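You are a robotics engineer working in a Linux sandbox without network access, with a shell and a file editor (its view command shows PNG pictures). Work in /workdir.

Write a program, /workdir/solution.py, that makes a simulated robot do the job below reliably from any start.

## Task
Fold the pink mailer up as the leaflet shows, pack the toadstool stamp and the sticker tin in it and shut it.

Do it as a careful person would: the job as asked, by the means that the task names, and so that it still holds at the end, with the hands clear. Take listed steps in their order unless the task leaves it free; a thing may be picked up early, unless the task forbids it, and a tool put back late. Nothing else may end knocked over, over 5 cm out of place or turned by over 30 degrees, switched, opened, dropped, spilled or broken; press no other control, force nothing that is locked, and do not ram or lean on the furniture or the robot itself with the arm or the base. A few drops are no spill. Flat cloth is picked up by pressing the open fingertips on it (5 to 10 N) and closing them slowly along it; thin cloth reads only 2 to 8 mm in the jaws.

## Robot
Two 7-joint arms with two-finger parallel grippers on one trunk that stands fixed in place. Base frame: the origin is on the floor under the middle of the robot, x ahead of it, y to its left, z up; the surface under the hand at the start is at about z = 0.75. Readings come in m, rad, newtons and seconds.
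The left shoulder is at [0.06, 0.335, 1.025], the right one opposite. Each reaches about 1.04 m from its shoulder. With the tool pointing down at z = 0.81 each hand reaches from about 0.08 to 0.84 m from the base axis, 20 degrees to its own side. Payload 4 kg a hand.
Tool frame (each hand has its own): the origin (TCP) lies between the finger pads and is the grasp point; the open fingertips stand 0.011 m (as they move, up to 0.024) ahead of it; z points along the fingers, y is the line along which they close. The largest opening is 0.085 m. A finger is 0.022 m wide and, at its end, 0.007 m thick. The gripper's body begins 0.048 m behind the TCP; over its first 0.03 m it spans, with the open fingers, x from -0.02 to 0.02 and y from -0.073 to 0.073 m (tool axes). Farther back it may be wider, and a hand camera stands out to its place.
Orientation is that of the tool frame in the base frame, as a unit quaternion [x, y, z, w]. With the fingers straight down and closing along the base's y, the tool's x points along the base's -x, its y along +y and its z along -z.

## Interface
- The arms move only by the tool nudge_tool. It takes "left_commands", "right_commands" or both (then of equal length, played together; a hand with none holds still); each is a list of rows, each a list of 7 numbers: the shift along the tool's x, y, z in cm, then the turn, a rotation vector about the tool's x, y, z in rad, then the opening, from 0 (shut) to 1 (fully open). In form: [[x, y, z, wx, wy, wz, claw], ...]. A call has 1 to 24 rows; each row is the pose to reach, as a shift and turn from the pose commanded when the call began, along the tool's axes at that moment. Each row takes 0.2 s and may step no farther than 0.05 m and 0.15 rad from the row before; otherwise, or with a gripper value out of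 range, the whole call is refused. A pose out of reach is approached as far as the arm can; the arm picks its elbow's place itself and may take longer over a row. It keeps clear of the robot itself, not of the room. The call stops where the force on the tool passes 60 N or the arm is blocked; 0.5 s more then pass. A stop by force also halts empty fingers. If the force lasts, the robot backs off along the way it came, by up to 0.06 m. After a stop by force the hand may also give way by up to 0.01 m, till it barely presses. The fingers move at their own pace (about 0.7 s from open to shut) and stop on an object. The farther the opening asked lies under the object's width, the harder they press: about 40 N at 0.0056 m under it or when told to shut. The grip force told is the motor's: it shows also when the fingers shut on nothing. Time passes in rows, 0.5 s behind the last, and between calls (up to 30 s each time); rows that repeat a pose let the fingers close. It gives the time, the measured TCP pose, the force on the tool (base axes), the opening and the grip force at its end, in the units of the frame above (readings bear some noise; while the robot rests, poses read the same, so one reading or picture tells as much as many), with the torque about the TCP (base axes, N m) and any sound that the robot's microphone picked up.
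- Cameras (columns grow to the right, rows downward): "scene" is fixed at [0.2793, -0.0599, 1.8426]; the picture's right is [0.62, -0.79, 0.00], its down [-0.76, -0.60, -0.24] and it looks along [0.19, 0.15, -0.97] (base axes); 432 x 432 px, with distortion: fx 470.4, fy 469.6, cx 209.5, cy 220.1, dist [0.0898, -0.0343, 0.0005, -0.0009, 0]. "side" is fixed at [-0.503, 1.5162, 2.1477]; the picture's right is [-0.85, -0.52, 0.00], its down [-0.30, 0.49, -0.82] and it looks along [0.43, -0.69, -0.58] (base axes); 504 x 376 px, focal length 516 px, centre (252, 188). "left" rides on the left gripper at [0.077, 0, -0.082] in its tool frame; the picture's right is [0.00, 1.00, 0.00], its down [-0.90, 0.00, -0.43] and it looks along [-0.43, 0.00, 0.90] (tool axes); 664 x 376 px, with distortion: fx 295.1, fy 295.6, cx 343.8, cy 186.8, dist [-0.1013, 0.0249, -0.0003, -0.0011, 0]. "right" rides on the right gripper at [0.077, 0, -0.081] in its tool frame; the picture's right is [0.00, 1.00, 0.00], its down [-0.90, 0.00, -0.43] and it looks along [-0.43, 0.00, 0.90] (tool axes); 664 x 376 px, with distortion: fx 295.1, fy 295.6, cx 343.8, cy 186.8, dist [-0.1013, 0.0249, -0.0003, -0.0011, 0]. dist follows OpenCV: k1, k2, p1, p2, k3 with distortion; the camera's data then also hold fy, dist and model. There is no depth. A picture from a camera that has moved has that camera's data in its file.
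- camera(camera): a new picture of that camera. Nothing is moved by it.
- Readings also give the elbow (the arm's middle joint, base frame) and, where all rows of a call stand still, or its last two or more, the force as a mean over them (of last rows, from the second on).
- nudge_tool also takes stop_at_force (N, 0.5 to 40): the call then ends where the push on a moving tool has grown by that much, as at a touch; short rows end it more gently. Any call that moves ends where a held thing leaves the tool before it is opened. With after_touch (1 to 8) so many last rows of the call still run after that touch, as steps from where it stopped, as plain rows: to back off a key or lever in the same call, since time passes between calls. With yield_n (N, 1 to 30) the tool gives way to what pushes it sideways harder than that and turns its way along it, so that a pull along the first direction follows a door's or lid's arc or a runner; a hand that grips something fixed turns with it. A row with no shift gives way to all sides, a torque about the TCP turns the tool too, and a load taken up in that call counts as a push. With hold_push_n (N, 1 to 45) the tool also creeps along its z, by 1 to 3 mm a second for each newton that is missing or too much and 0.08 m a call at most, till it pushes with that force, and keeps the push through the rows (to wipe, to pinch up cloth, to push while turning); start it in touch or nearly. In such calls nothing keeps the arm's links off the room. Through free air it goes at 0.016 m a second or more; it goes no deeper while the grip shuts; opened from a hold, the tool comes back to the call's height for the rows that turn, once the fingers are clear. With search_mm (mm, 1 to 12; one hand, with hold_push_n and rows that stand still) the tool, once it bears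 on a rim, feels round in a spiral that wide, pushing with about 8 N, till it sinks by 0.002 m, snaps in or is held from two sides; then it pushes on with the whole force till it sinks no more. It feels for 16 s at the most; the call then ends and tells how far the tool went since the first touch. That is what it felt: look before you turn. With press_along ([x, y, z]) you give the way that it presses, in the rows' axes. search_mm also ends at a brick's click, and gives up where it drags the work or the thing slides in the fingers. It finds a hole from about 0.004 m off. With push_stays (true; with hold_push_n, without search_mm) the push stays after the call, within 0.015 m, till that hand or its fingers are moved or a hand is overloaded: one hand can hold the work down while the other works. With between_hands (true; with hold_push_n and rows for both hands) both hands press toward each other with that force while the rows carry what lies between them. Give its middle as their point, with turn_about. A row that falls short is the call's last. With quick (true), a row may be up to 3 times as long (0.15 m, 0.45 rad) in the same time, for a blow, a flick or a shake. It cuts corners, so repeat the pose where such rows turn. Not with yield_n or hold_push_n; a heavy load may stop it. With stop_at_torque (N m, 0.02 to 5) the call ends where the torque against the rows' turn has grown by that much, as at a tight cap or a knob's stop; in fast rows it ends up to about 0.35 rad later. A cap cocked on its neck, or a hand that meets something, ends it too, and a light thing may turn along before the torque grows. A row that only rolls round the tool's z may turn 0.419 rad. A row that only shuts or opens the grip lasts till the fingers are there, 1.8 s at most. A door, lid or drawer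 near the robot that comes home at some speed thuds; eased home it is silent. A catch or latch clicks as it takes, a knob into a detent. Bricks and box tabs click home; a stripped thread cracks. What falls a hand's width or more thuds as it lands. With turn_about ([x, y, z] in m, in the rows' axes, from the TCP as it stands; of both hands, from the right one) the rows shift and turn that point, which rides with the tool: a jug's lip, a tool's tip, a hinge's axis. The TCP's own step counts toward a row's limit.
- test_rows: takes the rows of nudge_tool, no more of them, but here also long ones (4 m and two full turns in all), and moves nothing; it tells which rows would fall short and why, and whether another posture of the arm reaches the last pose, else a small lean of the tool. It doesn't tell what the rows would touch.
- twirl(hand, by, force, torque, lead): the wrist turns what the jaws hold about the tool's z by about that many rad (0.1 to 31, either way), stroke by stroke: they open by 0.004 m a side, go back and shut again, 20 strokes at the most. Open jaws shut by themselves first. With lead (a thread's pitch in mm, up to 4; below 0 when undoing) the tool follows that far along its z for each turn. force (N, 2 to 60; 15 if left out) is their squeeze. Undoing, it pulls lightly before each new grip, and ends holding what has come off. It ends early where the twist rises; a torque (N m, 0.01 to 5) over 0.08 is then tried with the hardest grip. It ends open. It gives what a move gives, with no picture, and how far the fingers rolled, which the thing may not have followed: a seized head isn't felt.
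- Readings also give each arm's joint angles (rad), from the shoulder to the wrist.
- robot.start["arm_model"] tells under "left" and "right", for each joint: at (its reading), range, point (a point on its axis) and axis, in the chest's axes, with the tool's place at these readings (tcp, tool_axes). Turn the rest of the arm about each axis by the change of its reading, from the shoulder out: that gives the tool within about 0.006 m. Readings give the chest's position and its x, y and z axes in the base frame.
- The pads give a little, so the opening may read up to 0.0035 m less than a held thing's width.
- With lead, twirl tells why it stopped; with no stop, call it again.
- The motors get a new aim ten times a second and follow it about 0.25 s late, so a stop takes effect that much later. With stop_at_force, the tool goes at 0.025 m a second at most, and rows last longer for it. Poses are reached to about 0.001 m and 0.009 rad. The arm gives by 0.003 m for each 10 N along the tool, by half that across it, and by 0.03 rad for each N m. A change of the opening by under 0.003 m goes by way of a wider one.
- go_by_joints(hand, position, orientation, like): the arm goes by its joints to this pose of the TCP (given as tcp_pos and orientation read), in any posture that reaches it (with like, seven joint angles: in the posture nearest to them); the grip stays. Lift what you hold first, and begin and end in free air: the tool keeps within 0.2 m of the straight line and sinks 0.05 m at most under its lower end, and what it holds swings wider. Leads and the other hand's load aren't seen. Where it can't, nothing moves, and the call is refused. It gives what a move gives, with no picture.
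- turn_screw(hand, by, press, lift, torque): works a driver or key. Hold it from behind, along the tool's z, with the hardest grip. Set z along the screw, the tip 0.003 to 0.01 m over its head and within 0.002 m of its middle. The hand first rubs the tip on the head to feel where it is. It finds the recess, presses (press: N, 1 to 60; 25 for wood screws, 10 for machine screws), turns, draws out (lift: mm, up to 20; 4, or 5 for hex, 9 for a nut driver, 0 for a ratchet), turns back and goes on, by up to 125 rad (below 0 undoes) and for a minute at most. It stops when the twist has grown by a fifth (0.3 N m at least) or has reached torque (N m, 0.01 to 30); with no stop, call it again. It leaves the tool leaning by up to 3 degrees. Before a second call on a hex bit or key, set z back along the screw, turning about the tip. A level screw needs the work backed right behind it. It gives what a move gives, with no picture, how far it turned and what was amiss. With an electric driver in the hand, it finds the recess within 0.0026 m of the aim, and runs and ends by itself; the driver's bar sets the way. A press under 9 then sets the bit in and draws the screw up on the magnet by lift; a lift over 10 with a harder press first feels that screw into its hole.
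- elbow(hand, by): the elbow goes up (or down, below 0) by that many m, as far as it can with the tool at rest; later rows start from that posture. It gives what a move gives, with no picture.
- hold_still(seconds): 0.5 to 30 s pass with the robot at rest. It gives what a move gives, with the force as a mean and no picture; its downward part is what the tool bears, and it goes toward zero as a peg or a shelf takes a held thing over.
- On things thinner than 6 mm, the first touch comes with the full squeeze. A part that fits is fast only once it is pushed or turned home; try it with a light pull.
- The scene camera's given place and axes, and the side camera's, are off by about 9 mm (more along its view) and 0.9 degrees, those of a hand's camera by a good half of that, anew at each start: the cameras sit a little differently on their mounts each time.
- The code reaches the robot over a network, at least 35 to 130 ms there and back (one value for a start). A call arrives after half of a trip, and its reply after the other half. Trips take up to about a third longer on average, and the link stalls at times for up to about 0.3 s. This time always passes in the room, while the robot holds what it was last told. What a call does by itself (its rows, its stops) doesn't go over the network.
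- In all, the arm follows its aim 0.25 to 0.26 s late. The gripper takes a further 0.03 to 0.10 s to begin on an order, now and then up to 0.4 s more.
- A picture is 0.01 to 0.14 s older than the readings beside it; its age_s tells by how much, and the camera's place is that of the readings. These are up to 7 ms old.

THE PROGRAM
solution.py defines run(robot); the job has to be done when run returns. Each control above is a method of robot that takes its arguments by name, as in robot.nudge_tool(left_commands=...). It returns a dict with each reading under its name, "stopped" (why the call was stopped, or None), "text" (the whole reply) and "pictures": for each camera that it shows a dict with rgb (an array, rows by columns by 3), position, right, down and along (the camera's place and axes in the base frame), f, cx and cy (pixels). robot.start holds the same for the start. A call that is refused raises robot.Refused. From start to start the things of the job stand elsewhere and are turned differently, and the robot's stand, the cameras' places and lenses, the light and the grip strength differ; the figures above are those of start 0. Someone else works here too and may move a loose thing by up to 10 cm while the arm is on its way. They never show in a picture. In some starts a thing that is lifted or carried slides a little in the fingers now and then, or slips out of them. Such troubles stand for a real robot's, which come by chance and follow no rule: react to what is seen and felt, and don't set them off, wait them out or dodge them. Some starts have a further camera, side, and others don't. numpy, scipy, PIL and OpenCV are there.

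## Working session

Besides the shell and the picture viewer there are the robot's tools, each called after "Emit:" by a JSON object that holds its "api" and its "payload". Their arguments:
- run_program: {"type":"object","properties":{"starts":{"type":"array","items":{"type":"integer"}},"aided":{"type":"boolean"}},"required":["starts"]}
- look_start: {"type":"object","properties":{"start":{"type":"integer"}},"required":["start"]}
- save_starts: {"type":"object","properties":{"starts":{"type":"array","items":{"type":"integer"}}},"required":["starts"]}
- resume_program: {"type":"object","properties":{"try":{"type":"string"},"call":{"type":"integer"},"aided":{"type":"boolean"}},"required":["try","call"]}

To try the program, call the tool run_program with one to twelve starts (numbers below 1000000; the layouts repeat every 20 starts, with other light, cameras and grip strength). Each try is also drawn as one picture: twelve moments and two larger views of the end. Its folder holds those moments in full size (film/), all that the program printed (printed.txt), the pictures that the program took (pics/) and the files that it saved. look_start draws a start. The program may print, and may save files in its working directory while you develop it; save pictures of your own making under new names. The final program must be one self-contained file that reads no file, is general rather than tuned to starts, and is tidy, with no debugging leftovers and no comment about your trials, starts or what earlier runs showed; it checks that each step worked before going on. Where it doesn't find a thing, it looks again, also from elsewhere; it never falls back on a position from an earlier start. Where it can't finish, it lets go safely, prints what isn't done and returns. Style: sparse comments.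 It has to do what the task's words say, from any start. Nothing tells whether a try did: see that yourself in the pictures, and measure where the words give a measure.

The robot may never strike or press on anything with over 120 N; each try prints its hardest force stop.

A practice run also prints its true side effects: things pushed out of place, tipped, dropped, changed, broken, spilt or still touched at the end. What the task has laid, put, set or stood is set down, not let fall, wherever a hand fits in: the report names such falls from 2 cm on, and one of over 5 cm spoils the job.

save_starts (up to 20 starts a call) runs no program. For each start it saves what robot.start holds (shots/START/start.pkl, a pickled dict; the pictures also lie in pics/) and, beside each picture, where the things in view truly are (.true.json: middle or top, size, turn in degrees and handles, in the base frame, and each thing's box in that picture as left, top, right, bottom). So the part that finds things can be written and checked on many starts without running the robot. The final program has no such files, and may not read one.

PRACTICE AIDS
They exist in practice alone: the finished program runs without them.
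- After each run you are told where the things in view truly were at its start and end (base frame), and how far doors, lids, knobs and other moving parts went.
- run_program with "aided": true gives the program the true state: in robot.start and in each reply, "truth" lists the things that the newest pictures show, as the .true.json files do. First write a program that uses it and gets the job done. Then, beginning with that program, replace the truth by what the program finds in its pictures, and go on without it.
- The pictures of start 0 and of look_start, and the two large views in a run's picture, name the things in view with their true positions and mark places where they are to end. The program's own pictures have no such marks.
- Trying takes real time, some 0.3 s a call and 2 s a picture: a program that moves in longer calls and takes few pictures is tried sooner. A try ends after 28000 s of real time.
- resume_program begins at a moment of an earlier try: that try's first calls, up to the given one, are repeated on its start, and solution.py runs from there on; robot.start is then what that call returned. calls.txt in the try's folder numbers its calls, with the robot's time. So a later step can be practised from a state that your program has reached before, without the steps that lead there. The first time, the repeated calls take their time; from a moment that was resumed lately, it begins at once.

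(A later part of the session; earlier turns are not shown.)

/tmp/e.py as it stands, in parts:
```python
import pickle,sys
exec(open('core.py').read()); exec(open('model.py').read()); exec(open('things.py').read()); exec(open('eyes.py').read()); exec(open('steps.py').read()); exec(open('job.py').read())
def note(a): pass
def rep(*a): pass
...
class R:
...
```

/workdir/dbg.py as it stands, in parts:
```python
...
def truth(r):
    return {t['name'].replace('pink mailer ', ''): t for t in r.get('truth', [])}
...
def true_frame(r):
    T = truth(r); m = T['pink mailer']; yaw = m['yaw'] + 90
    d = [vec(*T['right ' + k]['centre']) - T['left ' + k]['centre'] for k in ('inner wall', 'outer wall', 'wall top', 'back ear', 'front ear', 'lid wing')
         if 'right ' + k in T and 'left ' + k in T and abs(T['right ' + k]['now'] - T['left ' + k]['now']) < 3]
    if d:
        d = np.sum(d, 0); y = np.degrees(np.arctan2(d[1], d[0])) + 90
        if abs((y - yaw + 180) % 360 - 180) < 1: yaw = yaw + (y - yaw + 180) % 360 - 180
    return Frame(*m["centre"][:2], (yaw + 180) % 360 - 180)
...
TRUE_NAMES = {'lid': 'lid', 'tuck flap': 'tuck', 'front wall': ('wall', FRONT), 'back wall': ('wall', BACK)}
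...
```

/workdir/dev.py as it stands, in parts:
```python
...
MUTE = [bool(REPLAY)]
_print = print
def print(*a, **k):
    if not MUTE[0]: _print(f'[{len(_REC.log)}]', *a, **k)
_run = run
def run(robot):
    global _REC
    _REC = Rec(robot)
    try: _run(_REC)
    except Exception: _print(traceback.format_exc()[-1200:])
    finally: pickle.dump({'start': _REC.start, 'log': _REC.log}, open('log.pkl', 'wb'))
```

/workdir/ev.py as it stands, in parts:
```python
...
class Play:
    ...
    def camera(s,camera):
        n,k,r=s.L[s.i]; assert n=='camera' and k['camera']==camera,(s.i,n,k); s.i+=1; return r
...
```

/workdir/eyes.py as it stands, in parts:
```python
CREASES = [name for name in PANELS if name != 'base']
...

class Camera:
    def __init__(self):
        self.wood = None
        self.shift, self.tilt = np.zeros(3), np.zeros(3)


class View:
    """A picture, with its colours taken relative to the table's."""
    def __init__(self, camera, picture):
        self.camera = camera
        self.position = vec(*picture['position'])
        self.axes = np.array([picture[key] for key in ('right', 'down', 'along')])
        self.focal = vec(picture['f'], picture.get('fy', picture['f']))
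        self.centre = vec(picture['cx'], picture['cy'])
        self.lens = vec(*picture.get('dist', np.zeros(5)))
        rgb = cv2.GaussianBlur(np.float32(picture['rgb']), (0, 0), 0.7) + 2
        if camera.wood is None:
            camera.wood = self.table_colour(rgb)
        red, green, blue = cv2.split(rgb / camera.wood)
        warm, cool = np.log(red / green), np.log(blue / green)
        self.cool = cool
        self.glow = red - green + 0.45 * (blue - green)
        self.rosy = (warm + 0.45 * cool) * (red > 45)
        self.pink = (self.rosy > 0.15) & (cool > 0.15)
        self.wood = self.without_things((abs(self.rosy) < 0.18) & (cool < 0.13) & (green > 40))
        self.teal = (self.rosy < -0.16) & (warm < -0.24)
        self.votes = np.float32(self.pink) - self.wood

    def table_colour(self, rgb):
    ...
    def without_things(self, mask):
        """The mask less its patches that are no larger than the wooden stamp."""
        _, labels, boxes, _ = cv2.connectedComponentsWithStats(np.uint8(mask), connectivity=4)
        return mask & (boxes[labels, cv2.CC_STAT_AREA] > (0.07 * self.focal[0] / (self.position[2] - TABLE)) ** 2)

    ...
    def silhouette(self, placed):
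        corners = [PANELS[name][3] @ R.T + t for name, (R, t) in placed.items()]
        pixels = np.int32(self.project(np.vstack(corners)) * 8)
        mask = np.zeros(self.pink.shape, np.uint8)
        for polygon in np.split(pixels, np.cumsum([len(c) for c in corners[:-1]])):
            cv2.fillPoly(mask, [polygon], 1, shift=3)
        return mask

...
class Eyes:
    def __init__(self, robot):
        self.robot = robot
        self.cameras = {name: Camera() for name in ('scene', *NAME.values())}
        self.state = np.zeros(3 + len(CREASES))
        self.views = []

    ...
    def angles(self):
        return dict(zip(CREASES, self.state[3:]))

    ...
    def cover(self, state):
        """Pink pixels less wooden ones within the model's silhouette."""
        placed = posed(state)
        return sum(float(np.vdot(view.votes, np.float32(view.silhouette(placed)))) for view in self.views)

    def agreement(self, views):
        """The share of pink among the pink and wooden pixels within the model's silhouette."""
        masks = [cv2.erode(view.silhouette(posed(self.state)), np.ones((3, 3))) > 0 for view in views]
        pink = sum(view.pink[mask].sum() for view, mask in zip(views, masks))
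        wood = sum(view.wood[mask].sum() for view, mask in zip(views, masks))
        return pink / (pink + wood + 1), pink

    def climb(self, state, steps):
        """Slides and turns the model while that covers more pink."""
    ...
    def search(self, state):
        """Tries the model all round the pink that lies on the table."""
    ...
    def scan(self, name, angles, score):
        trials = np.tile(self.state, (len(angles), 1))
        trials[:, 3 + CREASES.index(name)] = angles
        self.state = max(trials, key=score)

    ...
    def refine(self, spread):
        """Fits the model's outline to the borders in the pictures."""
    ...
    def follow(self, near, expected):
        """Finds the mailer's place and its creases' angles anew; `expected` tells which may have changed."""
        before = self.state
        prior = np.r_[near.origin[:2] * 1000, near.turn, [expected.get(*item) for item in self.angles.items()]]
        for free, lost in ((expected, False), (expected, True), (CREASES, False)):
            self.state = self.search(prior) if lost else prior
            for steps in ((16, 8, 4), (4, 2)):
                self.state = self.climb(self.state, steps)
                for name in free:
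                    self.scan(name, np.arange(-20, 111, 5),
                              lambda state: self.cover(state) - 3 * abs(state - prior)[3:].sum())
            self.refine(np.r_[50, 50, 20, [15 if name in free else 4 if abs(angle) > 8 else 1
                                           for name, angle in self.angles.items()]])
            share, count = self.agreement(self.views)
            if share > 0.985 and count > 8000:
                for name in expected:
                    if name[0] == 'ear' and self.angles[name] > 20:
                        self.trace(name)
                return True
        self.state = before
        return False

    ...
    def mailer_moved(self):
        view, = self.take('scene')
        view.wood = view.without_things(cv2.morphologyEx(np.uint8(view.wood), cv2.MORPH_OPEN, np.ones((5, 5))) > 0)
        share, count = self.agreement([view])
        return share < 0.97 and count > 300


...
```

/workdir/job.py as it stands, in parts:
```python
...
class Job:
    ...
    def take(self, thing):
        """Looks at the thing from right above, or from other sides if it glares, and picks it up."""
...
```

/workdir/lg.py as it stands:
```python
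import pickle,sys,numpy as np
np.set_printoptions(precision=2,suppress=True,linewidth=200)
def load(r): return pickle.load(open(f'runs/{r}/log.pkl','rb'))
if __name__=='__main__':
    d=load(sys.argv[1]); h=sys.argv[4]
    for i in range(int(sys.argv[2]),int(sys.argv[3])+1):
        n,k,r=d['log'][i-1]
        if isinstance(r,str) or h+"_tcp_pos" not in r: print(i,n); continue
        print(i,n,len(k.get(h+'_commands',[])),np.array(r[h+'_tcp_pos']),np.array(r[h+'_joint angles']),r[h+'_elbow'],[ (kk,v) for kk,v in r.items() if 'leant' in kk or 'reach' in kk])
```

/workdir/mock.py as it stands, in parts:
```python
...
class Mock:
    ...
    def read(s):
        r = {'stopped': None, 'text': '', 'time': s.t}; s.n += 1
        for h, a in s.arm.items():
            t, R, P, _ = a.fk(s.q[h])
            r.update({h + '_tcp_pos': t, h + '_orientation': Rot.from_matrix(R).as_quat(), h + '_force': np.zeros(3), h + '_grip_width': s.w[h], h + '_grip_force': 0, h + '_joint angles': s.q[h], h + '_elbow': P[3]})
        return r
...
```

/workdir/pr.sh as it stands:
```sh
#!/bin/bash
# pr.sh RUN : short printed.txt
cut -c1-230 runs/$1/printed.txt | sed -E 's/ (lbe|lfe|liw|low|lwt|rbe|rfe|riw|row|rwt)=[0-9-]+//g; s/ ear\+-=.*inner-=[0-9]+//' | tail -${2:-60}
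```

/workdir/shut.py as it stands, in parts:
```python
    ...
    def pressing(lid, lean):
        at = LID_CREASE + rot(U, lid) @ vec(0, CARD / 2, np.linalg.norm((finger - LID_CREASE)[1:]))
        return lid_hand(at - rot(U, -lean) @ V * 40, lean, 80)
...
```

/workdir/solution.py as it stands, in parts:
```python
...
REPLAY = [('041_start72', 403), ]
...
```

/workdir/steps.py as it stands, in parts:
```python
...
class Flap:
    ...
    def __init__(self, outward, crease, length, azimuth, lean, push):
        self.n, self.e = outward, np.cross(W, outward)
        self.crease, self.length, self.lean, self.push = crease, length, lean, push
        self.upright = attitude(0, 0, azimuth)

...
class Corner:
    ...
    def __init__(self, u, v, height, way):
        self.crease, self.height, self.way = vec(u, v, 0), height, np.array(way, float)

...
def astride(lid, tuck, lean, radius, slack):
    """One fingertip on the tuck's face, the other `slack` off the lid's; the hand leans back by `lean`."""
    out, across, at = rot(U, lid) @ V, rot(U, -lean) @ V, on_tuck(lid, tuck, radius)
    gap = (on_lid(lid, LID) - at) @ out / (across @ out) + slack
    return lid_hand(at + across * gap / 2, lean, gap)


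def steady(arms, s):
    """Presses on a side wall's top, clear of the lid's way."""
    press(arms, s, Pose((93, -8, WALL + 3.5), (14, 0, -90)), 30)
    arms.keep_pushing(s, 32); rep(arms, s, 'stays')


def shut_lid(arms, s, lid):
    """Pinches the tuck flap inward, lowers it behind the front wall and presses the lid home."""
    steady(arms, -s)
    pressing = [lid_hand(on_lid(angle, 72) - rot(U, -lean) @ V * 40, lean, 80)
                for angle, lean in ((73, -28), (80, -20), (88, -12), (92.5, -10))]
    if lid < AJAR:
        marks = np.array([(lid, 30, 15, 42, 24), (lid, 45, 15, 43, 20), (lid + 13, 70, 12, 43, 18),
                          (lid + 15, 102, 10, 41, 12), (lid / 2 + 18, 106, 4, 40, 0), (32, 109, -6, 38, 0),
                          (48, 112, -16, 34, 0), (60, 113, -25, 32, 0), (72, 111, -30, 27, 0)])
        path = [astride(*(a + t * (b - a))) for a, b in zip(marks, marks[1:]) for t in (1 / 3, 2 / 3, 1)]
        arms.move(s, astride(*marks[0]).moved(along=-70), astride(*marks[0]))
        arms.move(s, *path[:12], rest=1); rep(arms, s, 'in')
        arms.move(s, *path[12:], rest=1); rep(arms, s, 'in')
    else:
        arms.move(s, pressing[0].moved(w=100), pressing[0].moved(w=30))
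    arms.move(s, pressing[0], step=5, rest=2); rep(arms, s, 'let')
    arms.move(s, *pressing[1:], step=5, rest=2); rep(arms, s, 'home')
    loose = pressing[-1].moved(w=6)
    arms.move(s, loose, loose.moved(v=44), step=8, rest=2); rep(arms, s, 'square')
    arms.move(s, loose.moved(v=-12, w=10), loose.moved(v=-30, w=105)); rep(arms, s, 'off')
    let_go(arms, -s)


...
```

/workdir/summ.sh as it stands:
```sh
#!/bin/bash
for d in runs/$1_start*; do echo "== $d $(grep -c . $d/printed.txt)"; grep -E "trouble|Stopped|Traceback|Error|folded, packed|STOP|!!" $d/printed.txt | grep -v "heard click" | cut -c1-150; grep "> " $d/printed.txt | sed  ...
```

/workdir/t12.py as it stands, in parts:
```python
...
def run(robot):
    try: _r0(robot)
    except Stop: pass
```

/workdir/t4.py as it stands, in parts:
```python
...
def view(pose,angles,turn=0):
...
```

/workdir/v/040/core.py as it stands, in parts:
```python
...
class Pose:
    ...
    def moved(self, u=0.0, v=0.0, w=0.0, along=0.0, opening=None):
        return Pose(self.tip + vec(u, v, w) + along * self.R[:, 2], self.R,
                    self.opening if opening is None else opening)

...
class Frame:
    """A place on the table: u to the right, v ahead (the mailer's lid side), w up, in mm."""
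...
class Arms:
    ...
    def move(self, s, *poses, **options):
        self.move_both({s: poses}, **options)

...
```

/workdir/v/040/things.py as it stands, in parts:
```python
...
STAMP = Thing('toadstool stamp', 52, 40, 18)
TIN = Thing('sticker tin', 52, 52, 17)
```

```bash
cd /workdir && mkdir -p /tmp/ds && cat > /tmp/dump.py <<'E'
import pickle,sys,copy
exec(open('/tmp/e.py').read().split('out=[]')[0])
src=open('dbg.py').read(); keep=(note,rep,show); exec(src); note,rep,show=keep
print0=print; print=lambda *a,**k:None
old=Eyes.follow
def follow(self,near,expected):
    rs=[r.log[r.i-3+j][2] for j in range(3)]
    T={}
    for x in rs: T.update(truth(x))
    m={'truth':list({t['name']:t for x in rs for t in x.get('truth',[])}.values())}
    item=dict(i=r.i,state=self.state.copy(),cams={k:dict(vars(c)) for k,c in self.cameras.items()},pics={k:x['pictures'][k] for k,x in zip(self.cameras,rs)},near=(*near.origin[:2],near.turn),expected=dict(expected))
    ok=old(self,near,expected)
    try:
        f=true_frame(m); item.update(frame=(*f.origin[:2],f.turn),angles={TRUE_NAMES[k]:t['now'] for k,t in T.items() if k in TRUE_NAMES},ok=ok,result=self.state.copy()); items.append(item)
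    except KeyError: pass
    return ok
Eyes.follow=follow
def mm(self):
    share,count=self.agreement(self.take('scene')); return share<0.97 and count>300
for name in sys.argv[1:]:
    if name<'041': Eyes.mailer_moved=mm
    items=[]; r=R(name); STAMP.place=TIN.place=None
    try: run(r)
    except Done: pass
    pickle.dump(items,open(f'/tmp/ds/{name}.pkl','wb')); print0(name,r.i,len(r.log),len(items),flush=True)
E
export OMP_NUM_THREADS=1 OPENBLAS_NUM_THREADS=1
(python3 /tmp/dump.py $(cd runs; ls -d 041_start*) $(cd runs; ls -d 033_start4*) > /tmp/o1 2>&1 &); python3 /tmp/dump.py $(cd runs; ls -d 040_start*) $(cd runs; ls -d 033_start5*) > /tmp/o2 2>&1; sleep 30; cat /tmp/o1 /tmp/o2
```

```text
Still running in the background as job /tmp/bash_jobs.1000/201e26c29df6 (pid 7749).
```

```bash
cd /workdir && cat /tmp/o1 /tmp/o2; python3 - <<'E'
from lg import load
for run,ii in (('041_start72',(403,404)),('041_start77',(410,411))):
    L=load(run)['log']
    print(run,'max grip',max(r['right_grip_force'] for n,k,r in L if not isinstance(r,str) and 'right_grip_force' in r))
    for i in ii: print(L[i-1][2]['left_force'])
for run in ('041_start64','040_start69'):
    L=load(run)['log']
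    for i,(n,k,r) in enumerate(L):
        if not isinstance(r,str) and r.get('stopped') and 'left the tool' in r['stopped']: print(run,i+1,r['left_grip_width'],r['right_grip_width'],r['left_grip_force'],r['right_grip_force'],[round(v[-1][6]*85.4,1) for a,v in k.items() if 'comm' in a],r['stopped'][:35])
E
```

```text
041_start62 430 430 22
041_start64 440 440 23
041_start66 400 400 21
041_start70 414 414 22
041_start72 458 458 24
041_start77 465 465 24
041_start78 370 370 22
041_start79 404 404 21
033_start40 399 423 20
033_start42 413 437 21
040_start61 410 410 22
040_start65 404 404 21
040_start66 304 317 16
040_start69 414 414 22
040_start73 418 418 22
040_start74 428 428 22
040_start75 387 387 20
040_start76 419 419 22
033_start50 415 470 21
033_start51 400 403 20
Traceback (most recent call last):
  File "/tmp/dump.py", line 23, in <module>
    try: run(r)
         ~~~^^^
  File "<string>", line 221, in run
  File "<string>", line 208, in shut
  File "<string>", line 78, in attempt
  File "<string>", line 208, in <lambda>
  File "<string>", line 422, in shut_lid
  File "<string>", line 234, in move
  File "<string>", line 237, in move_both
  File "<string>", line 225, in play
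IndexError: list index out of range
041_start72 max grip 27.0
[-2.9, 0.8, 32.7]
[-1.8, 2.0, 32.0]
041_start77 max grip 21.5
[-3.5, 1.3, 33.6]
[-3.7, 0.0, 32.4]
041_start64 24 0.0299 0.0 0.9 17.6 [30.0] stopped in row 3 (left hand): the h
040_start69 274 0.0095 0.0097 0.6 43.6 [10.0] stopped in row 4 (left hand): the h
040_start69 319 0.0 0.0421 31.6 0.2 [42.0] stopped in row 21 (right hand): the
```

```bash
cd /workdir && python3 - <<'E'
from lg import load
import glob
for d in sorted(glob.glob('runs/04[01]_*')):
    L=load(d[5:])['log']
    print(d[9:],max(r['right_grip_force'] for n,k,r in L if not isinstance(r,str) and 'right_grip_force' in r),end='; ')
E
cat > /tmp/var.py <<'E'
import pickle,sys,glob,time
exec(open('/tmp/e.py').read().split('class Done')[0])
variant=sys.argv[1]
init=View.__init__
def new(self,camera,picture):
    init(self,camera,picture)
    rgb=cv2.GaussianBlur(np.float32(picture['rgb']),(0,0),.7)+2; red,green,blue=cv2.split(rgb/camera.wood)
    warm=np.log(red/green)
    paper=cv2.morphologyEx(np.uint8((green>60)&(abs(self.rosy)<.1)&(self.cool>.2)),cv2.MORPH_OPEN,np.ones((3,3)))>0
    self.paper=paper
    hand=self.position[2]<1.5
    if variant=='B': self.votes=np.float32(self.pink)-2.*self.wood-paper*hand
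    if variant=='C': self.votes=np.float32(self.pink)-2.*self.wood
    if variant=='D': self.votes=np.float32(self.pink)-1.*self.wood-paper*hand
    if variant=='E': self.votes=np.float32(self.pink)-1.*self.wood-paper*.7
View.__init__=new
res=[]
for fn in sorted(glob.glob('/tmp/ds/*.pkl')):
    for it in pickle.load(open(fn,'rb')):
        if '041_start78' in fn and it['i']>340: continue
        E=Eyes(None); E.state=it['state'].copy()
        for k,c in E.cameras.items(): vars(c).update(it['cams'][k])
        E.views=[View(E.cameras[k],p) for k,p in it['pics'].items()]
        if variant=='A': ok=it['ok']; E.state=it['result']
        else: ok=E.follow(Frame(*it['near']),it['expected'])
        res.append(dict(run=fn[8:-4],i=it['i'],ok=ok,state=E.state,frame=it['frame'],angles=it['angles'],expected=it['expected'],share=E.agreement(E.views)[0]))
pickle.dump(res,open(f'/tmp/res_{variant}.pkl','wb'))
E
cat > /tmp/view.py <<'E'
import sys; sys.argv=['','B']
exec(open('/tmp/var.py').read().split('res=[]')[0])
rows=[]
for fn,k in (('041_start78',15),('040_start61',14),('040_start73',19),('041_start70',3)):
    it=pickle.load(open(f'/tmp/ds/{fn}.pkl','rb'))[k]; E=Eyes(None)
    for k,c in E.cameras.items(): vars(c).update(it['cams'][k])
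    row=[]
    for k in ('right','left'):
        p=it['pics'][k]; v=View(E.cameras[k],p); im=np.zeros_like(p['rgb']); im[v.pink]=(200,100,200); im[v.wood]=(160,120,60); im[v.paper]=255
        row+=[cv2.resize(p['rgb'],None,fx=.6,fy=.6,interpolation=cv2.INTER_AREA),cv2.resize(im,None,fx=.6,fy=.6,interpolation=cv2.INTER_AREA)]
    rows.append(np.hstack(row))
cv2.imwrite('v/a.png',np.vstack(rows)[...,::-1])
E
python3 /tmp/view.py
```

```text
start61 39.5; start65 28.6; start66 40.1; start69 44.5; start73 34.4; start74 21.2; start75 38.4; start76 41.5; start62 28.3; start64 22.2; start66 40.6; start70 25.8; start72 27.0; start77 21.5; start78 31.5; start79 39.2; 
```

View /workdir/v/a.png

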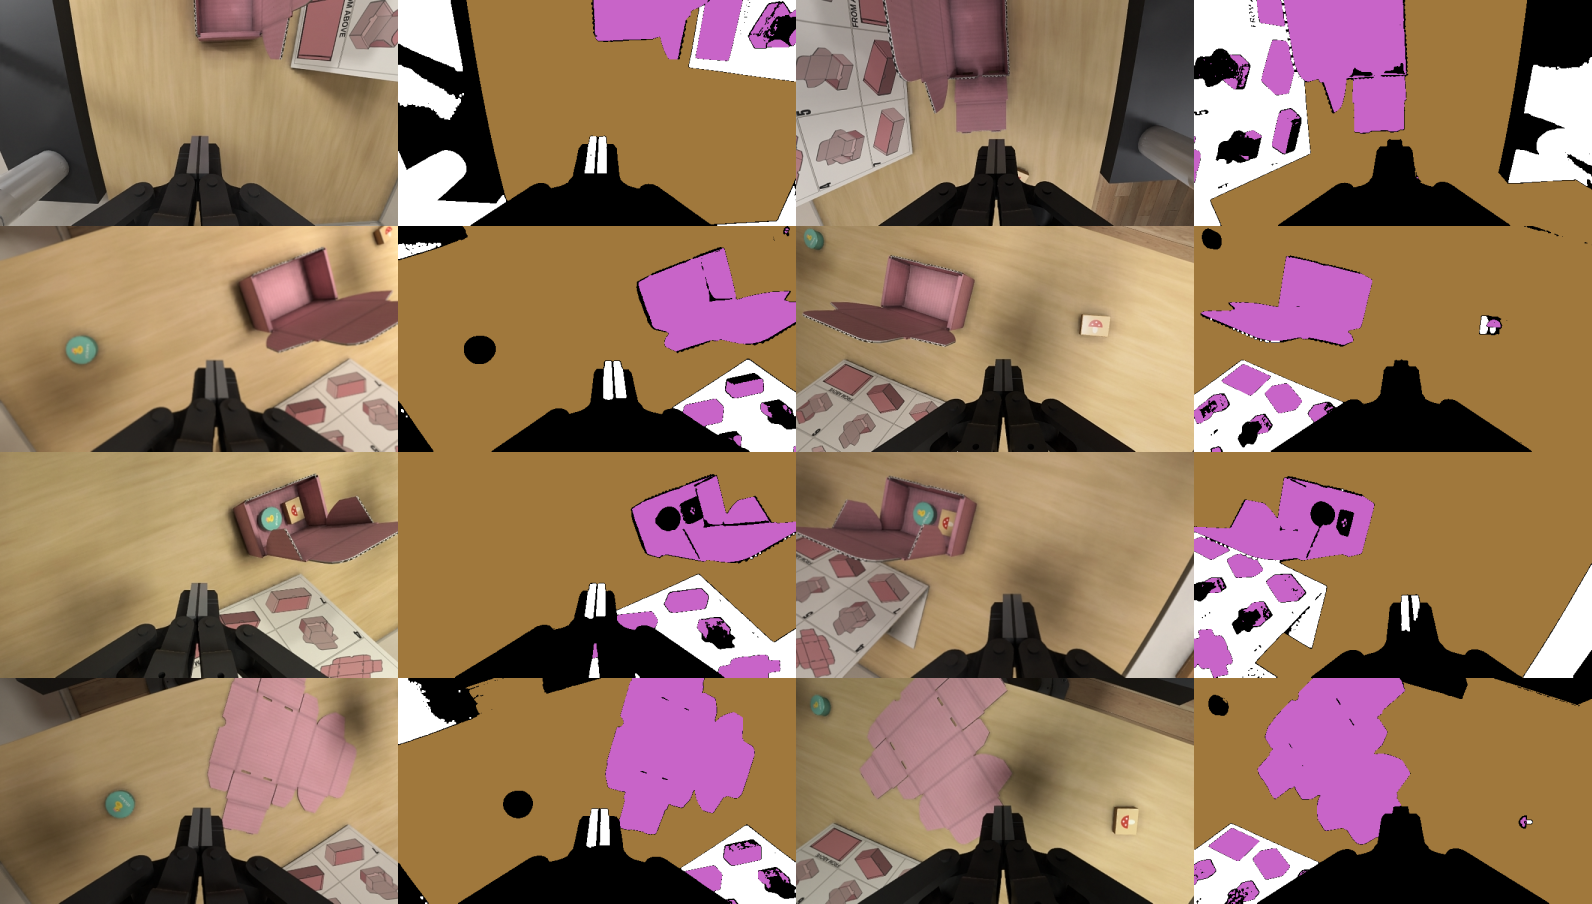

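```bash
cd /workdir && cat > /tmp/cmp.py <<'E'
import pickle,sys
exec(open('/tmp/e.py').read().split('class Done')[0])
for v in sys.argv[1:]:
    res=pickle.load(open(f'/tmp/res_{v}.pkl','rb')); P=[];A={};bad=[]
    for r in res:
        if not r['ok']: bad.append((r['run'],r['i'],'fail')); continue
        e=np.r_[r['state'][:2]-np.array(r['frame'][:2])*1000,(r['state'][2]-r['frame'][2]+180)%360-180]; P.append(e)
        a=dict(zip(CREASES,r['state'][3:]))
        if np.hypot(*e[:2])>4 or abs(e[2])>2: bad.append((r['run'],r['i'],e.round(1).tolist()))
        for n,t in r['angles'].items():
            k=n if isinstance(n,str) else n[0]+(str(n[1]) if n[0]=='wall' else '')
            if k in('top','inner') or (k in('lid','tuck') and r['angles'].get('lid',0)>70) or (k=='ear' and ('outer',1) in r['angles'] and r['angles']['outer',1]>60): continue
            if abs(t)>3: A.setdefault(k,[]).append(a[n]-t)
            if abs(a[n]-t)>(14 if k in('ear','wing') else 8): bad.append((r['run'],r['i'],n,round(a[n]),t))
    print(v,len(res),np.mean(P,0).round(2),np.std(P,0).round(2),{k:(round(float(np.mean(x)),1),round(float(np.std(x)),1)) for k,x in A.items()},'min share',np.sort([r['share'] for r in res if r['ok']])[:4].round(3))
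    print('  ',len(bad),bad[:22])
E
export OMP_NUM_THREADS=1 OPENBLAS_NUM_THREADS=1
(python3 /tmp/var.py B > /tmp/o1 2>&1 &); python3 /tmp/var.py E; python3 /tmp/var.py A; sleep 5; python3 /tmp/cmp.py A B E
```

```text
Still running in the background as job /tmp/bash_jobs.1000/c10da26bf5f3 (pid 7895).
```

```bash
cd /workdir; cat /tmp/bash_jobs.1000/c10da26bf5f3/std{out,err} | cut -c1-1500; cat /tmp/o1
```

```text
A 468 [-0.03  0.02  0.09] [0.8  0.59 0.22] {'wall1': (0.4, 0.6), 'ear': (0.2, 4.2), 'outer': (-1.1, 1.2), 'wing': (-1.1, 1.8), 'tuck': (0.2, 1.7)} min share [0.995 0.996 0.997 0.997]
   4 [('041_start78', 188, ('ear', 1, -1), -4, 90.5), ('041_start78', 305, 'fail'), ('041_start78', 309, 'fail'), ('041_start78', 340, 'fail')]
B 468 [-0.04  0.02  0.08] [0.81 0.59 0.22] {'wall1': (0.4, 0.6), 'ear': (0.4, 1.0), 'outer': (-1.1, 1.2), 'wing': (-1.1, 1.9), 'tuck': (0.2, 1.8)} min share [0.994 0.995 0.995 0.997]
   1 [('041_start78', 309, 'fail')]
E 468 [-0.04  0.02  0.08] [0.8  0.59 0.22] {'wall1': (0.4, 0.6), 'ear': (0.2, 4.2), 'outer': (-1.1, 1.2), 'wing': (-1.1, 1.9), 'tuck': (0.2, 1.7)} min share [0.995 0.995 0.996 0.997]
   2 [('041_start78', 188, ('ear', 1, -1), -4, 90.5), ('041_start78', 309, 'fail')]
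Traceback (most recent call last):
  File "/tmp/dump.py", line 23, in <module>
    try: run(r)
         ~~~^^^
  File "<string>", line 221, in run
  File "<string>", line 208, in shut
  File "<string>", line 78, in attempt
  File "<string>", line 208, in <lambda>
  File "<string>", line 422, in shut_lid
  File "<string>", line 234, in move
  File "<string>", line 237, in move_both
  File "<string>", line 225, in play
IndexError: list index out of range
```

```bash
cd /workdir && python3 - <<'E'
s=open('eyes.py').read()
s=s.replace("""    def __init__(self):
        self.wood = None
""","""    def __init__(self, on_hand):
        self.on_hand = on_hand
        self.wood = None
""")
s=s.replace("""        self.votes = np.float32(self.pink) - self.wood
""","""        # White paper speaks against the leaflet's pink drawings; from above, white may be an arm.
        paper = opened((abs(self.rosy) < 0.1) & (cool > 0.2) & (green > 60), 3) & camera.on_hand
        self.votes = np.float32(self.pink - 2.0 * self.wood - paper)
""")
s=s.replace("{name: Camera() for name in","{name: Camera(name != 'scene') for name in")
s=s.replace("view.without_things(cv2.morphologyEx(np.uint8(view.wood), cv2.MORPH_OPEN, np.ones((5, 5))) > 0)","view.without_things(opened(view.wood, 5))")
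s=s.replace("""class Camera:""","""def opened(mask, size):
    return cv2.morphologyEx(np.uint8(mask), cv2.MORPH_OPEN, np.ones((size, size))) > 0


class Camera:""")
s=s.replace('"""Pink pixels less wooden ones within the model\'s silhouette."""','"""The votes of the pixels within the model\'s silhouette."""')
open('eyes.py','w').write(s)
s=open('steps.py').read()
a=s.index("        marks = np.array([(lid, 30"); b=s.index("    else:\n        arms.move(s, pressing[0].moved(w=100)")
s=s[:a]+'''        bend = [(lid, 30, 15, 42, 24), (lid, 45, 15, 43, 20), (lid + 13, 70, 12, 42, 18), (lid + 15, 101, 10, 38, 12),
                (lid / 2 + 18, 106, 4, 35, 0)]
        lower = [bend[-1], (32, 109, -6, 34, 0), (48, 112, -16, 32.5, 0), (60, 113, -25, 31.5, 0), (72, 111, -30, 28, 0)]
        arms.move(s, astride(*bend[0]).moved(along=-70), astride(*bend[0]))
        arms.move(s, *[astride(*mark) for mark in thirds(bend)], rest=1); rep(arms, s, 'in')
        arms.move(s, *[astride(*mark).moved(opening=arms.opening[s]) for mark in thirds(lower)], rest=1); rep(arms, s, 'in')
'''+s[b:]
s=s.replace('''def steady(arms, s):''','''def thirds(marks):
    return [a + t * (b - a) for a, b in zip(np.array(marks), np.array(marks[1:])) for t in (1 / 3, 2 / 3, 1)]


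def steady(arms, s):''')
open('steps.py','w').write(s)
E
cat > /tmp/q2.py <<'E'
import pickle
exec(open('/tmp/e.py').read().split('class Done')[0])
for m in [(18,106,4,35,0),(16,106,4,35,0),(32, 109, -6, 34, 0), (48, 112, -16, 32.5, 0), (60, 113, -25, 31.5, 0), (72, 111, -30, 28, 0)]: print(round(astride(*m).opening,1),end=' ')
it=[x for x in pickle.load(open('/tmp/ds/041_start78.pkl','rb')) if x['i']==309][0]
self=Eyes(None); self.state=it['state']
for k,c in self.cameras.items(): vars(c).update(it['cams'][k])
self.views=[View(self.cameras[k],p) for k,p in it['pics'].items()]
near=Frame(*it['near']); expected=it['expected']; print(it['frame'])
exec(open('/tmp/q.py').read().split('self.views=views')[1])
E
python3 /tmp/q2.py
```

```text
38.4 37.8 38.0 38.0 37.9 37.9 (np.float64(0.522), np.float64(0.072), np.float64(2.6521321390372634))
prior [517.  73.   0.] dict_values([86, 89, 99, 85, 90, 82, 98, 92, 89, 43]) (np.float64(0.9775918862690708), np.int64(45110)) 42962.0
climb [525.  73.   4.] dict_values([86, 89, 99, 85, 90, 82, 98, 92, 89, 43]) (np.float64(0.9979978081267914), np.int64(47353)) 48031.0
scan [525.  73.   4.] dict_values([85, -10, 99, 85, 85, 80, 100, 92, 89, 43]) (np.float64(0.9699007538369759), np.int64(53652)) 48240.0
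climb [523.  73.   3.] dict_values([85, -10, 99, 85, 85, 80, 100, 92, 89, 43]) (np.float64(0.9696495112599233), np.int64(53865)) 48506.0
scan [523.  73.   3.] dict_values([85, -10, 99, 85, 90, 80, 100, 92, 89, 43]) (np.float64(0.9696538045438153), np.int64(53777)) 48507.0
refine [521.  71.   2.] dict_values([86, -10, 99, 85, 86, 73, 99, 92, 89, 38]) (np.float64(0.970445459737293), np.int64(54376)) 48963.0
```

```bash
cd /workdir && python3 - <<'E'
s=open('eyes.py').read()
a=s.index("        for free, lost in (("); b=s.index("            self.refine(np.r_[50, 50, 20")
s=s[:a]+'''        ranges = dict(zip(CREASES, np.sort([before[3:], prior[3:]], axis=0).T))
        for free, lost, beyond, needed in ((expected, False, 20, 0.985), (expected, True, 20, 0.985),
                                           (CREASES, False, 20, 0.985), (CREASES, False, 130, 0.992)):
            self.state = self.search(prior) if lost else prior
            for steps in ((16, 8, 4), (4, 2)):
                self.state = self.climb(self.state, steps)
                for name in free:
                    low, high = np.clip(ranges[name] + (-beyond, beyond), -20, 110)
                    self.scan(name, np.arange(low, high + 1, 5),
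                              lambda state: self.cover(state) - 3 * abs(state - prior)[3:].sum())
'''+s[b:]
s=s.replace("if share > 0.985 and count > 8000:","if share > needed and count > 8000:")
open('eyes.py','w').write(s)
v=open('/tmp/var.py').read().replace("View.__init__=new","").replace("sorted(glob.glob('/tmp/ds/*.pkl'))","sorted(glob.glob('/tmp/ds/*.pkl'))[int(sys.argv[2])::2]").replace("res_{variant}","res_{variant}{sys.argv[2]}")
open('/tmp/var2.py','w').write(v)
E
export OMP_NUM_THREADS=1 OPENBLAS_NUM_THREADS=1
(python3 /tmp/var2.py F 0 > /tmp/o3 2>&1 &); python3 /tmp/var2.py F 1; sleep 25; cat /tmp/o3; python3 /tmp/cmp.py F0 F1
```

```text
F0 229 [0.11 0.23 0.07] [0.7  0.6  0.21] {'wall1': (0.4, 0.7), 'ear': (0.5, 1.0), 'outer': (-1.2, 1.3), 'wing': (-1.4, 1.9), 'tuck': (-0.2, 1.4)} min share [0.995 0.997 0.998 0.998]
   0 []
F1 239 [-0.18 -0.18  0.09] [0.87 0.5  0.23] {'wall1': (0.3, 0.3), 'ear': (0.3, 1.0), 'outer': (-1.0, 1.1), 'wing': (-0.6, 1.6), 'tuck': (0.5, 1.9)} min share [0.995 0.997 0.997 0.997]
   0 []
```

```bash
cd /workdir && python3 - <<'E'
s=open('dev.py').read()
s=s.replace("""    if not MUTE[0]: _print(f'[{len(_REC.log)}]', *a, **k)
""","""    if MUTE[0]: return
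    _print(f'[{len(_REC.log)}]', *a, **k, file=open('dev.txt', 'a'))
    if REPLAY or str(a[0]).startswith(('trouble', 'Stopped', 'The mailer')): _print(f'[{len(_REC.log)}]', *[str(x)[:170] for x in a])
""")
s=s.replace("""    finally: pickle""","""    finally:
        last = {}
        for _, _, r in _REC.log:
            if not isinstance(r, str): last.update({t['name']: t for t in r.get('truth', [])})
        if last: _print('END', angles({'truth': list(last.values())}))
        pickle""")
open('dev.py','w').write(s)
E
sed -i 's#\$d/printed.txt#$d/dev.txt#g' summ.sh; cat pr.sh; sed -i 's#printed.txt#dev.txt#' pr.sh; ./mk.sh; mkdir -p v/045; cp core.py model.py things.py eyes.py steps.py job.py dev.py v/045/
```

```text
#!/bin/bash
# pr.sh RUN : short printed.txt
cut -c1-230 runs/$1/printed.txt | sed -E 's/ (lbe|lfe|liw|low|lwt|rbe|rfe|riw|row|rwt)=[0-9-]+//g; s/ ear\+-=.*inner-=[0-9]+//' | tail -${2:-60}
```

Emit:
{"api": "run_program", "payload": {"starts": [78,98,97,80,83,87,88,91,81,85,93,96], "aided": true}}

```text
start 78: the program ran to its end; ended at 745 s after 421 calls; force stops 0; side effects: none; picture: runs/045_start78/film.png
truly, at the start (base frame, m): pink mailer middle [0.458, 0.128, 0.751], turned 169.0 degrees; toadstool stamp middle [0.435, 0.307, 0.759], turned -118.0 degrees; pink mailer inside top [0.457, 0.124, 0.753], turned 169.0 degrees; sticker tin middle [0.384, -0.284, 0.758], turned 40.0 degrees; pink mailer front wall middle [0.474, 0.209, 0.751], turned to 0.0 degrees (shut 90.0, open 0.0); pink mailer left front ear middle [0.58, 0.186, 0.751], turned to -0.0 degrees (shut 90.0, open 0.0); pink mailer right front ear middle [0.368, 0.229, 0.751], turned to -0.0 degrees (shut 90.0, open 0.0); pink mailer left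 outer wall middle [0.573, 0.104, 0.751], turned to -0.0 degrees (shut 90.0, open 0.0); pink mailer tuck flap middle [0.41, -0.109, 0.751], turned to -0.0 degrees (shut 90.0, open 0.0); pink mailer left wall top middle [0.606, 0.098, 0.751], turned to 0.0 degrees (shut 90.0, open 0.0); pink mailer lid middle [0.425, -0.033, 0.751], turned to -0.0 degrees (shut 90.0, open 0.0); pink mailer right outer wall middle [0.342, 0.151, 0.751], turned to -0.0 degrees (shut 90.0, open 0.0); pink mailer left lid wing middle [0.522, -0.053, 0.751], turned to 0.0 degrees (shut 90.0, open 0.0); pink mailer left inner wall middle [0.637, 0.091, 0.751], turned to 0.0 degrees (shut 90.0, open 0.0); mailer leaflet middle [0.777, 0.132, 0.883], turned -94.0 degrees; pink mailer right wall top middle [0.31, 0.158, 0.751], turned to 0.0 degrees (shut 90.0, open 0.0)
truly, at the end (base frame, m): pink mailer middle [0.527, 0.074, 0.751], turned -89.0 degrees; toadstool stamp middle [0.526, 0.12, 0.762], turned -178.0 degrees; pink mailer inside top [0.531, 0.074, 0.753], turned -89.0 degrees; sticker tin middle [0.527, 0.057, 0.761], turned 100.0 degrees; pink mailer right wall top middle [0.528, -0.011, 0.811], turned to 81.5 degrees (shut 90.0, open 0.0); pink mailer left wall top middle [0.525, 0.159, 0.811], turned to 81.5 degrees (shut 90.0, open 0.0); pink mailer left outer wall middle [0.525, 0.163, 0.781], turned to 89.6 degrees (shut 90.0, open 0.0); pink mailer right outer wall middle [0.528, -0.014, 0.781], turned to 89.6 degrees (shut 90.0, open 0.0); pink mailer left lid wing middle [0.526, 0.151, 0.788], turned to 90.5 degrees (shut 90.0, open 0.0); pink mailer right lid wing middle [0.528, -0.003, 0.788], turned to 90.3 degrees (shut 90.0, open 0.0); pink mailer left inner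 wall middle [0.526, 0.155, 0.783], turned to 97.7 degrees (shut 90.0, open 0.0); pink mailer right inner wall middle [0.528, -0.007, 0.783], turned to 97.7 degrees (shut 90.0, open 0.0); pink mailer left back ear middle [0.555, 0.16, 0.779], turned to 89.5 degrees (shut 90.0, open 0.0); pink mailer right front ear middle [0.496, -0.012, 0.781], turned to 89.4 degrees (shut 90.0, open 0.0); pink mailer left front ear middle [0.493, 0.159, 0.781], turned to 89.4 degrees (shut 90.0, open 0.0); pink mailer lid middle [0.527, 0.074, 0.809], turned to 89.9 degrees (shut 90.0, open 0.0)
truly, parts that move: pink mailer front wall turns from 90 (shut) to 0 (open) degrees: 0 at the start, 0 to 151.7 on the way, 85.7 at the end; pink mailer left front ear turns from 90 (shut) to 0 (open) degrees: -0 at the start, -35.4 to 172 on the way, 89.4 at the end; pink mailer right front ear turns from 90 (shut) to 0 (open) degrees: -0 at the start, -35.4 to 172 on the way, 89.4 at the end; pink mailer left outer wall turns from 90 (shut) to 0 (open) degrees: -0 at the start, -0.1 to 90.4 on the way, 89.6 at the end; pink mailer tuck flap turns from 90 (shut) to 0 (open) degrees: -0 at the start, -0.5 to 102.9 on the way, 89.5 at the end; pink mailer left wall top turns from 90 (shut) to 0 (open) degrees: 0 at the start, -0.8 to 98.9 on the way, 81.5 at the end; pink mailer lid turns from 90 (shut) to 0 (open) degrees: -0 at the start, -5.8 to 89.9 on the way, 89.9 at the end; pink mailer right outer wall turns from 90 (shut) to 0 (open) degrees: -0 at the start, -0 to 90.4 on the way, 89.6 at the end
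[421] The mailer is folded, packed and shut.
END 527,74 1 t0 bw=91 fw=86 lbe=90 lfe=89 liw=98 llw=90 low=90 lwt=82 l=90 rbe=90 rfe=89 riw=98 rlw=90 row=90 rwt=82 tf=90

start 98: the program ran to its end; ended at 772 s after 428 calls; force stops 0; side effects: none; picture: runs/045_start98/film.png
truly, at the start (base frame, m): pink mailer middle [0.458, 0.128, 0.751], turned 168.0 degrees; toadstool stamp middle [0.435, 0.307, 0.759], turned -118.0 degrees; pink mailer inside top [0.457, 0.124, 0.753], turned 168.0 degrees; sticker tin middle [0.384, -0.284, 0.758], turned 40.0 degrees; pink mailer front wall middle [0.474, 0.209, 0.751], turned to 0.0 degrees (shut 90.0, open 0.0); pink mailer lid middle [0.425, -0.033, 0.751], turned to -0.0 degrees (shut 90.0, open 0.0); pink mailer right lid wing middle [0.328, -0.014, 0.751], turned to 0.0 degrees (shut 90.0, open 0.0); pink mailer right front ear middle [0.368, 0.229, 0.751], turned to -0.0 degrees (shut 90.0, open 0.0); pink mailer tuck flap middle [0.41, -0.11, 0.751], turned to -0.0 degrees (shut 90.0, open 0.0); pink mailer back wall middle [0.441, 0.046, 0.751], turned to -0.0 degrees (shut 90.0, open 0.0); pink mailer left front ear middle [0.58, 0.186, 0.751], turned to -0.0 degrees (shut 90.0, open 0.0); pink mailer right back ear middle [0.335, 0.069, 0.751], turned to 0.0 degrees (shut 90.0, open 0.0); pink mailer left lid wing middle [0.522, -0.054, 0.751], turned to 0.0 degrees (shut 90.0, open 0.0); pink mailer right outer wall middle [0.342, 0.151, 0.751], turned to -0.0 degrees (shut 90.0, open 0.0); pink mailer right wall top middle [0.31, 0.158, 0.751], turned to 0.0 degrees (shut 90.0, open 0.0); pink mailer left outer wall middle [0.573, 0.104, 0.751], turned to -0.0 degrees (shut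 90.0, open 0.0)
truly, at the end (base frame, m): pink mailer middle [0.53, 0.076, 0.751], turned -85.0 degrees; toadstool stamp middle [0.525, 0.127, 0.762], turned -174.0 degrees; pink mailer inside top [0.534, 0.077, 0.753], turned -85.0 degrees; sticker tin middle [0.529, 0.06, 0.761], turned 106.0 degrees; pink mailer right wall top middle [0.537, -0.009, 0.811], turned to 82.2 degrees (shut 90.0, open 0.0); pink mailer left wall top middle [0.523, 0.161, 0.811], turned to 81.9 degrees (shut 90.0, open 0.0); pink mailer right outer wall middle [0.537, -0.012, 0.781], turned to 89.6 degrees (shut 90.0, open 0.0); pink mailer right lid wing middle [0.536, -0.001, 0.788], turned to 89.5 degrees (shut 90.0, open 0.0); pink mailer right inner wall middle [0.537, -0.005, 0.782], turned to 97.1 degrees (shut 90.0, open 0.0); pink mailer left outer wall middle [0.522, 0.164, 0.781], turned to 89.6 degrees (shut 90.0, open 0.0); pink mailer right front ear middle [0.506, -0.011, 0.781], turned to 89.5 degrees (shut 90.0, open 0.0); pink mailer left lid wing middle [0.523, 0.153, 0.788], turned to 90.6 degrees (shut 90.0, open 0.0); pink mailer left back ear middle [0.552, 0.163, 0.779], turned to 89.5 degrees (shut 90.0, open 0.0); pink mailer right back ear middle [0.566, -0.006, 0.779], turned to 89.5 degrees (shut 90.0, open 0.0); pink mailer left inner wall middle [0.523, 0.157, 0.782], turned to 97.4 degrees (shut 90.0, open 0.0); pink mailer left front ear middle [0.491, 0.158, 0.781], turned to 89.4 degrees (shut 90.0, open 0.0)
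truly, parts that move: pink mailer front wall turns from 90 (shut) to 0 (open) degrees: 0 at the start, 0 to 152.9 on the way, 87.1 at the end; pink mailer lid turns from 90 (shut) to 0 (open) degrees: -0 at the start, -6.5 to 89.6 on the way, 89.6 at the end; pink mailer right lid wing turns from 90 (shut) to 0 (open) degrees: 0 at the start, 0 to 172 on the way, 89.5 at the end; pink mailer right front ear turns from 90 (shut) to 0 (open) degrees: -0 at the start, -39.3 to 170.7 on the way, 89.5 at the end; pink mailer tuck flap turns from 90 (shut) to 0 (open) degrees: -0 at the start, -0 to 107.7 on the way, 89.9 at the end; pink mailer back wall turns from 90 (shut) to 0 (open) degrees: -0 at the start, -0 to 150.8 on the way, 91.3 at the end; pink mailer left front ear turns from 90 (shut) to 0 (open) degrees: -0 at the start, -39.3 to 172 on the way, 89.4 at the end; pink mailer right back ear turns from 90 (shut) to 0 (open) degrees: 0 at the start, -33.3 to 167.7 on the way, 89.5 at the end
[39] trouble when trying to move the sticker tin out of the way: stopped in row 5 (right hand): the held thing left the tool; the commanded pose is now the measured one
[308] trouble when trying to pack the stamp: stopped in row 8 (left hand): the held thing left the tool; the commanded pose is now the measured one
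[428] The mailer is folded, packed and shut.
END 530,76 5 t0 bw=91 fw=87 lbe=90 lfe=89 liw=97 llw=91 low=90 lwt=82 l=90 rbe=90 rfe=90 riw=97 rlw=90 row=90 rwt=82 tf=90

start 97: the program ran to its end; ended at 785 s after 422 calls; force stops 0; side effects: none; picture: runs/045_start97/film.png
truly, at the start (base frame, m): pink mailer middle [0.422, -0.05, 0.751], turned -135.0 degrees; toadstool stamp middle [0.368, 0.321, 0.759], turned -26.0 degrees; pink mailer inside top [0.425, -0.053, 0.753], turned -135.0 degrees; sticker tin middle [0.44, -0.304, 0.758], turned 128.0 degrees; pink mailer lid middle [0.539, -0.166, 0.751], turned to -0.0 degrees (shut 90.0, open 0.0); pink mailer right lid wing middle [0.47, -0.236, 0.751], turned to 0.0 degrees (shut 90.0, open 0.0); pink mailer back wall middle [0.482, -0.108, 0.751], turned to -0.0 degrees (shut 90.0, open 0.0); pink mailer tuck flap middle [0.595, -0.22, 0.751], turned to -0.0 degrees (shut 90.0, open 0.0); pink mailer right back ear middle [0.404, -0.184, 0.751], turned to 0.0 degrees (shut 90.0, open 0.0); pink mailer left lid wing middle [0.609, -0.096, 0.751], turned to 0.0 degrees (shut 90.0, open 0.0); pink mailer left back ear middle [0.557, -0.03, 0.751], turned to 0.0 degrees (shut 90.0, open 0.0); pink mailer right outer wall middle [0.339, -0.134, 0.751], turned to -0.0 degrees (shut 90.0, open 0.0); pink mailer right wall top middle [0.316, -0.157, 0.751], turned to 0.0 degrees (shut 90.0, open 0.0); pink mailer right inner wall middle [0.294, -0.18, 0.751], turned to 0.0 degrees (shut 90.0, open 0.0); pink mailer left front ear middle [0.441, 0.085, 0.751], turned to -0.0 degrees (shut 90.0, open 0.0); pink mailer left outer wall middle [0.505, 0.034, 0.751], turned to -0.0 degrees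 (shut 90.0, open 0.0)
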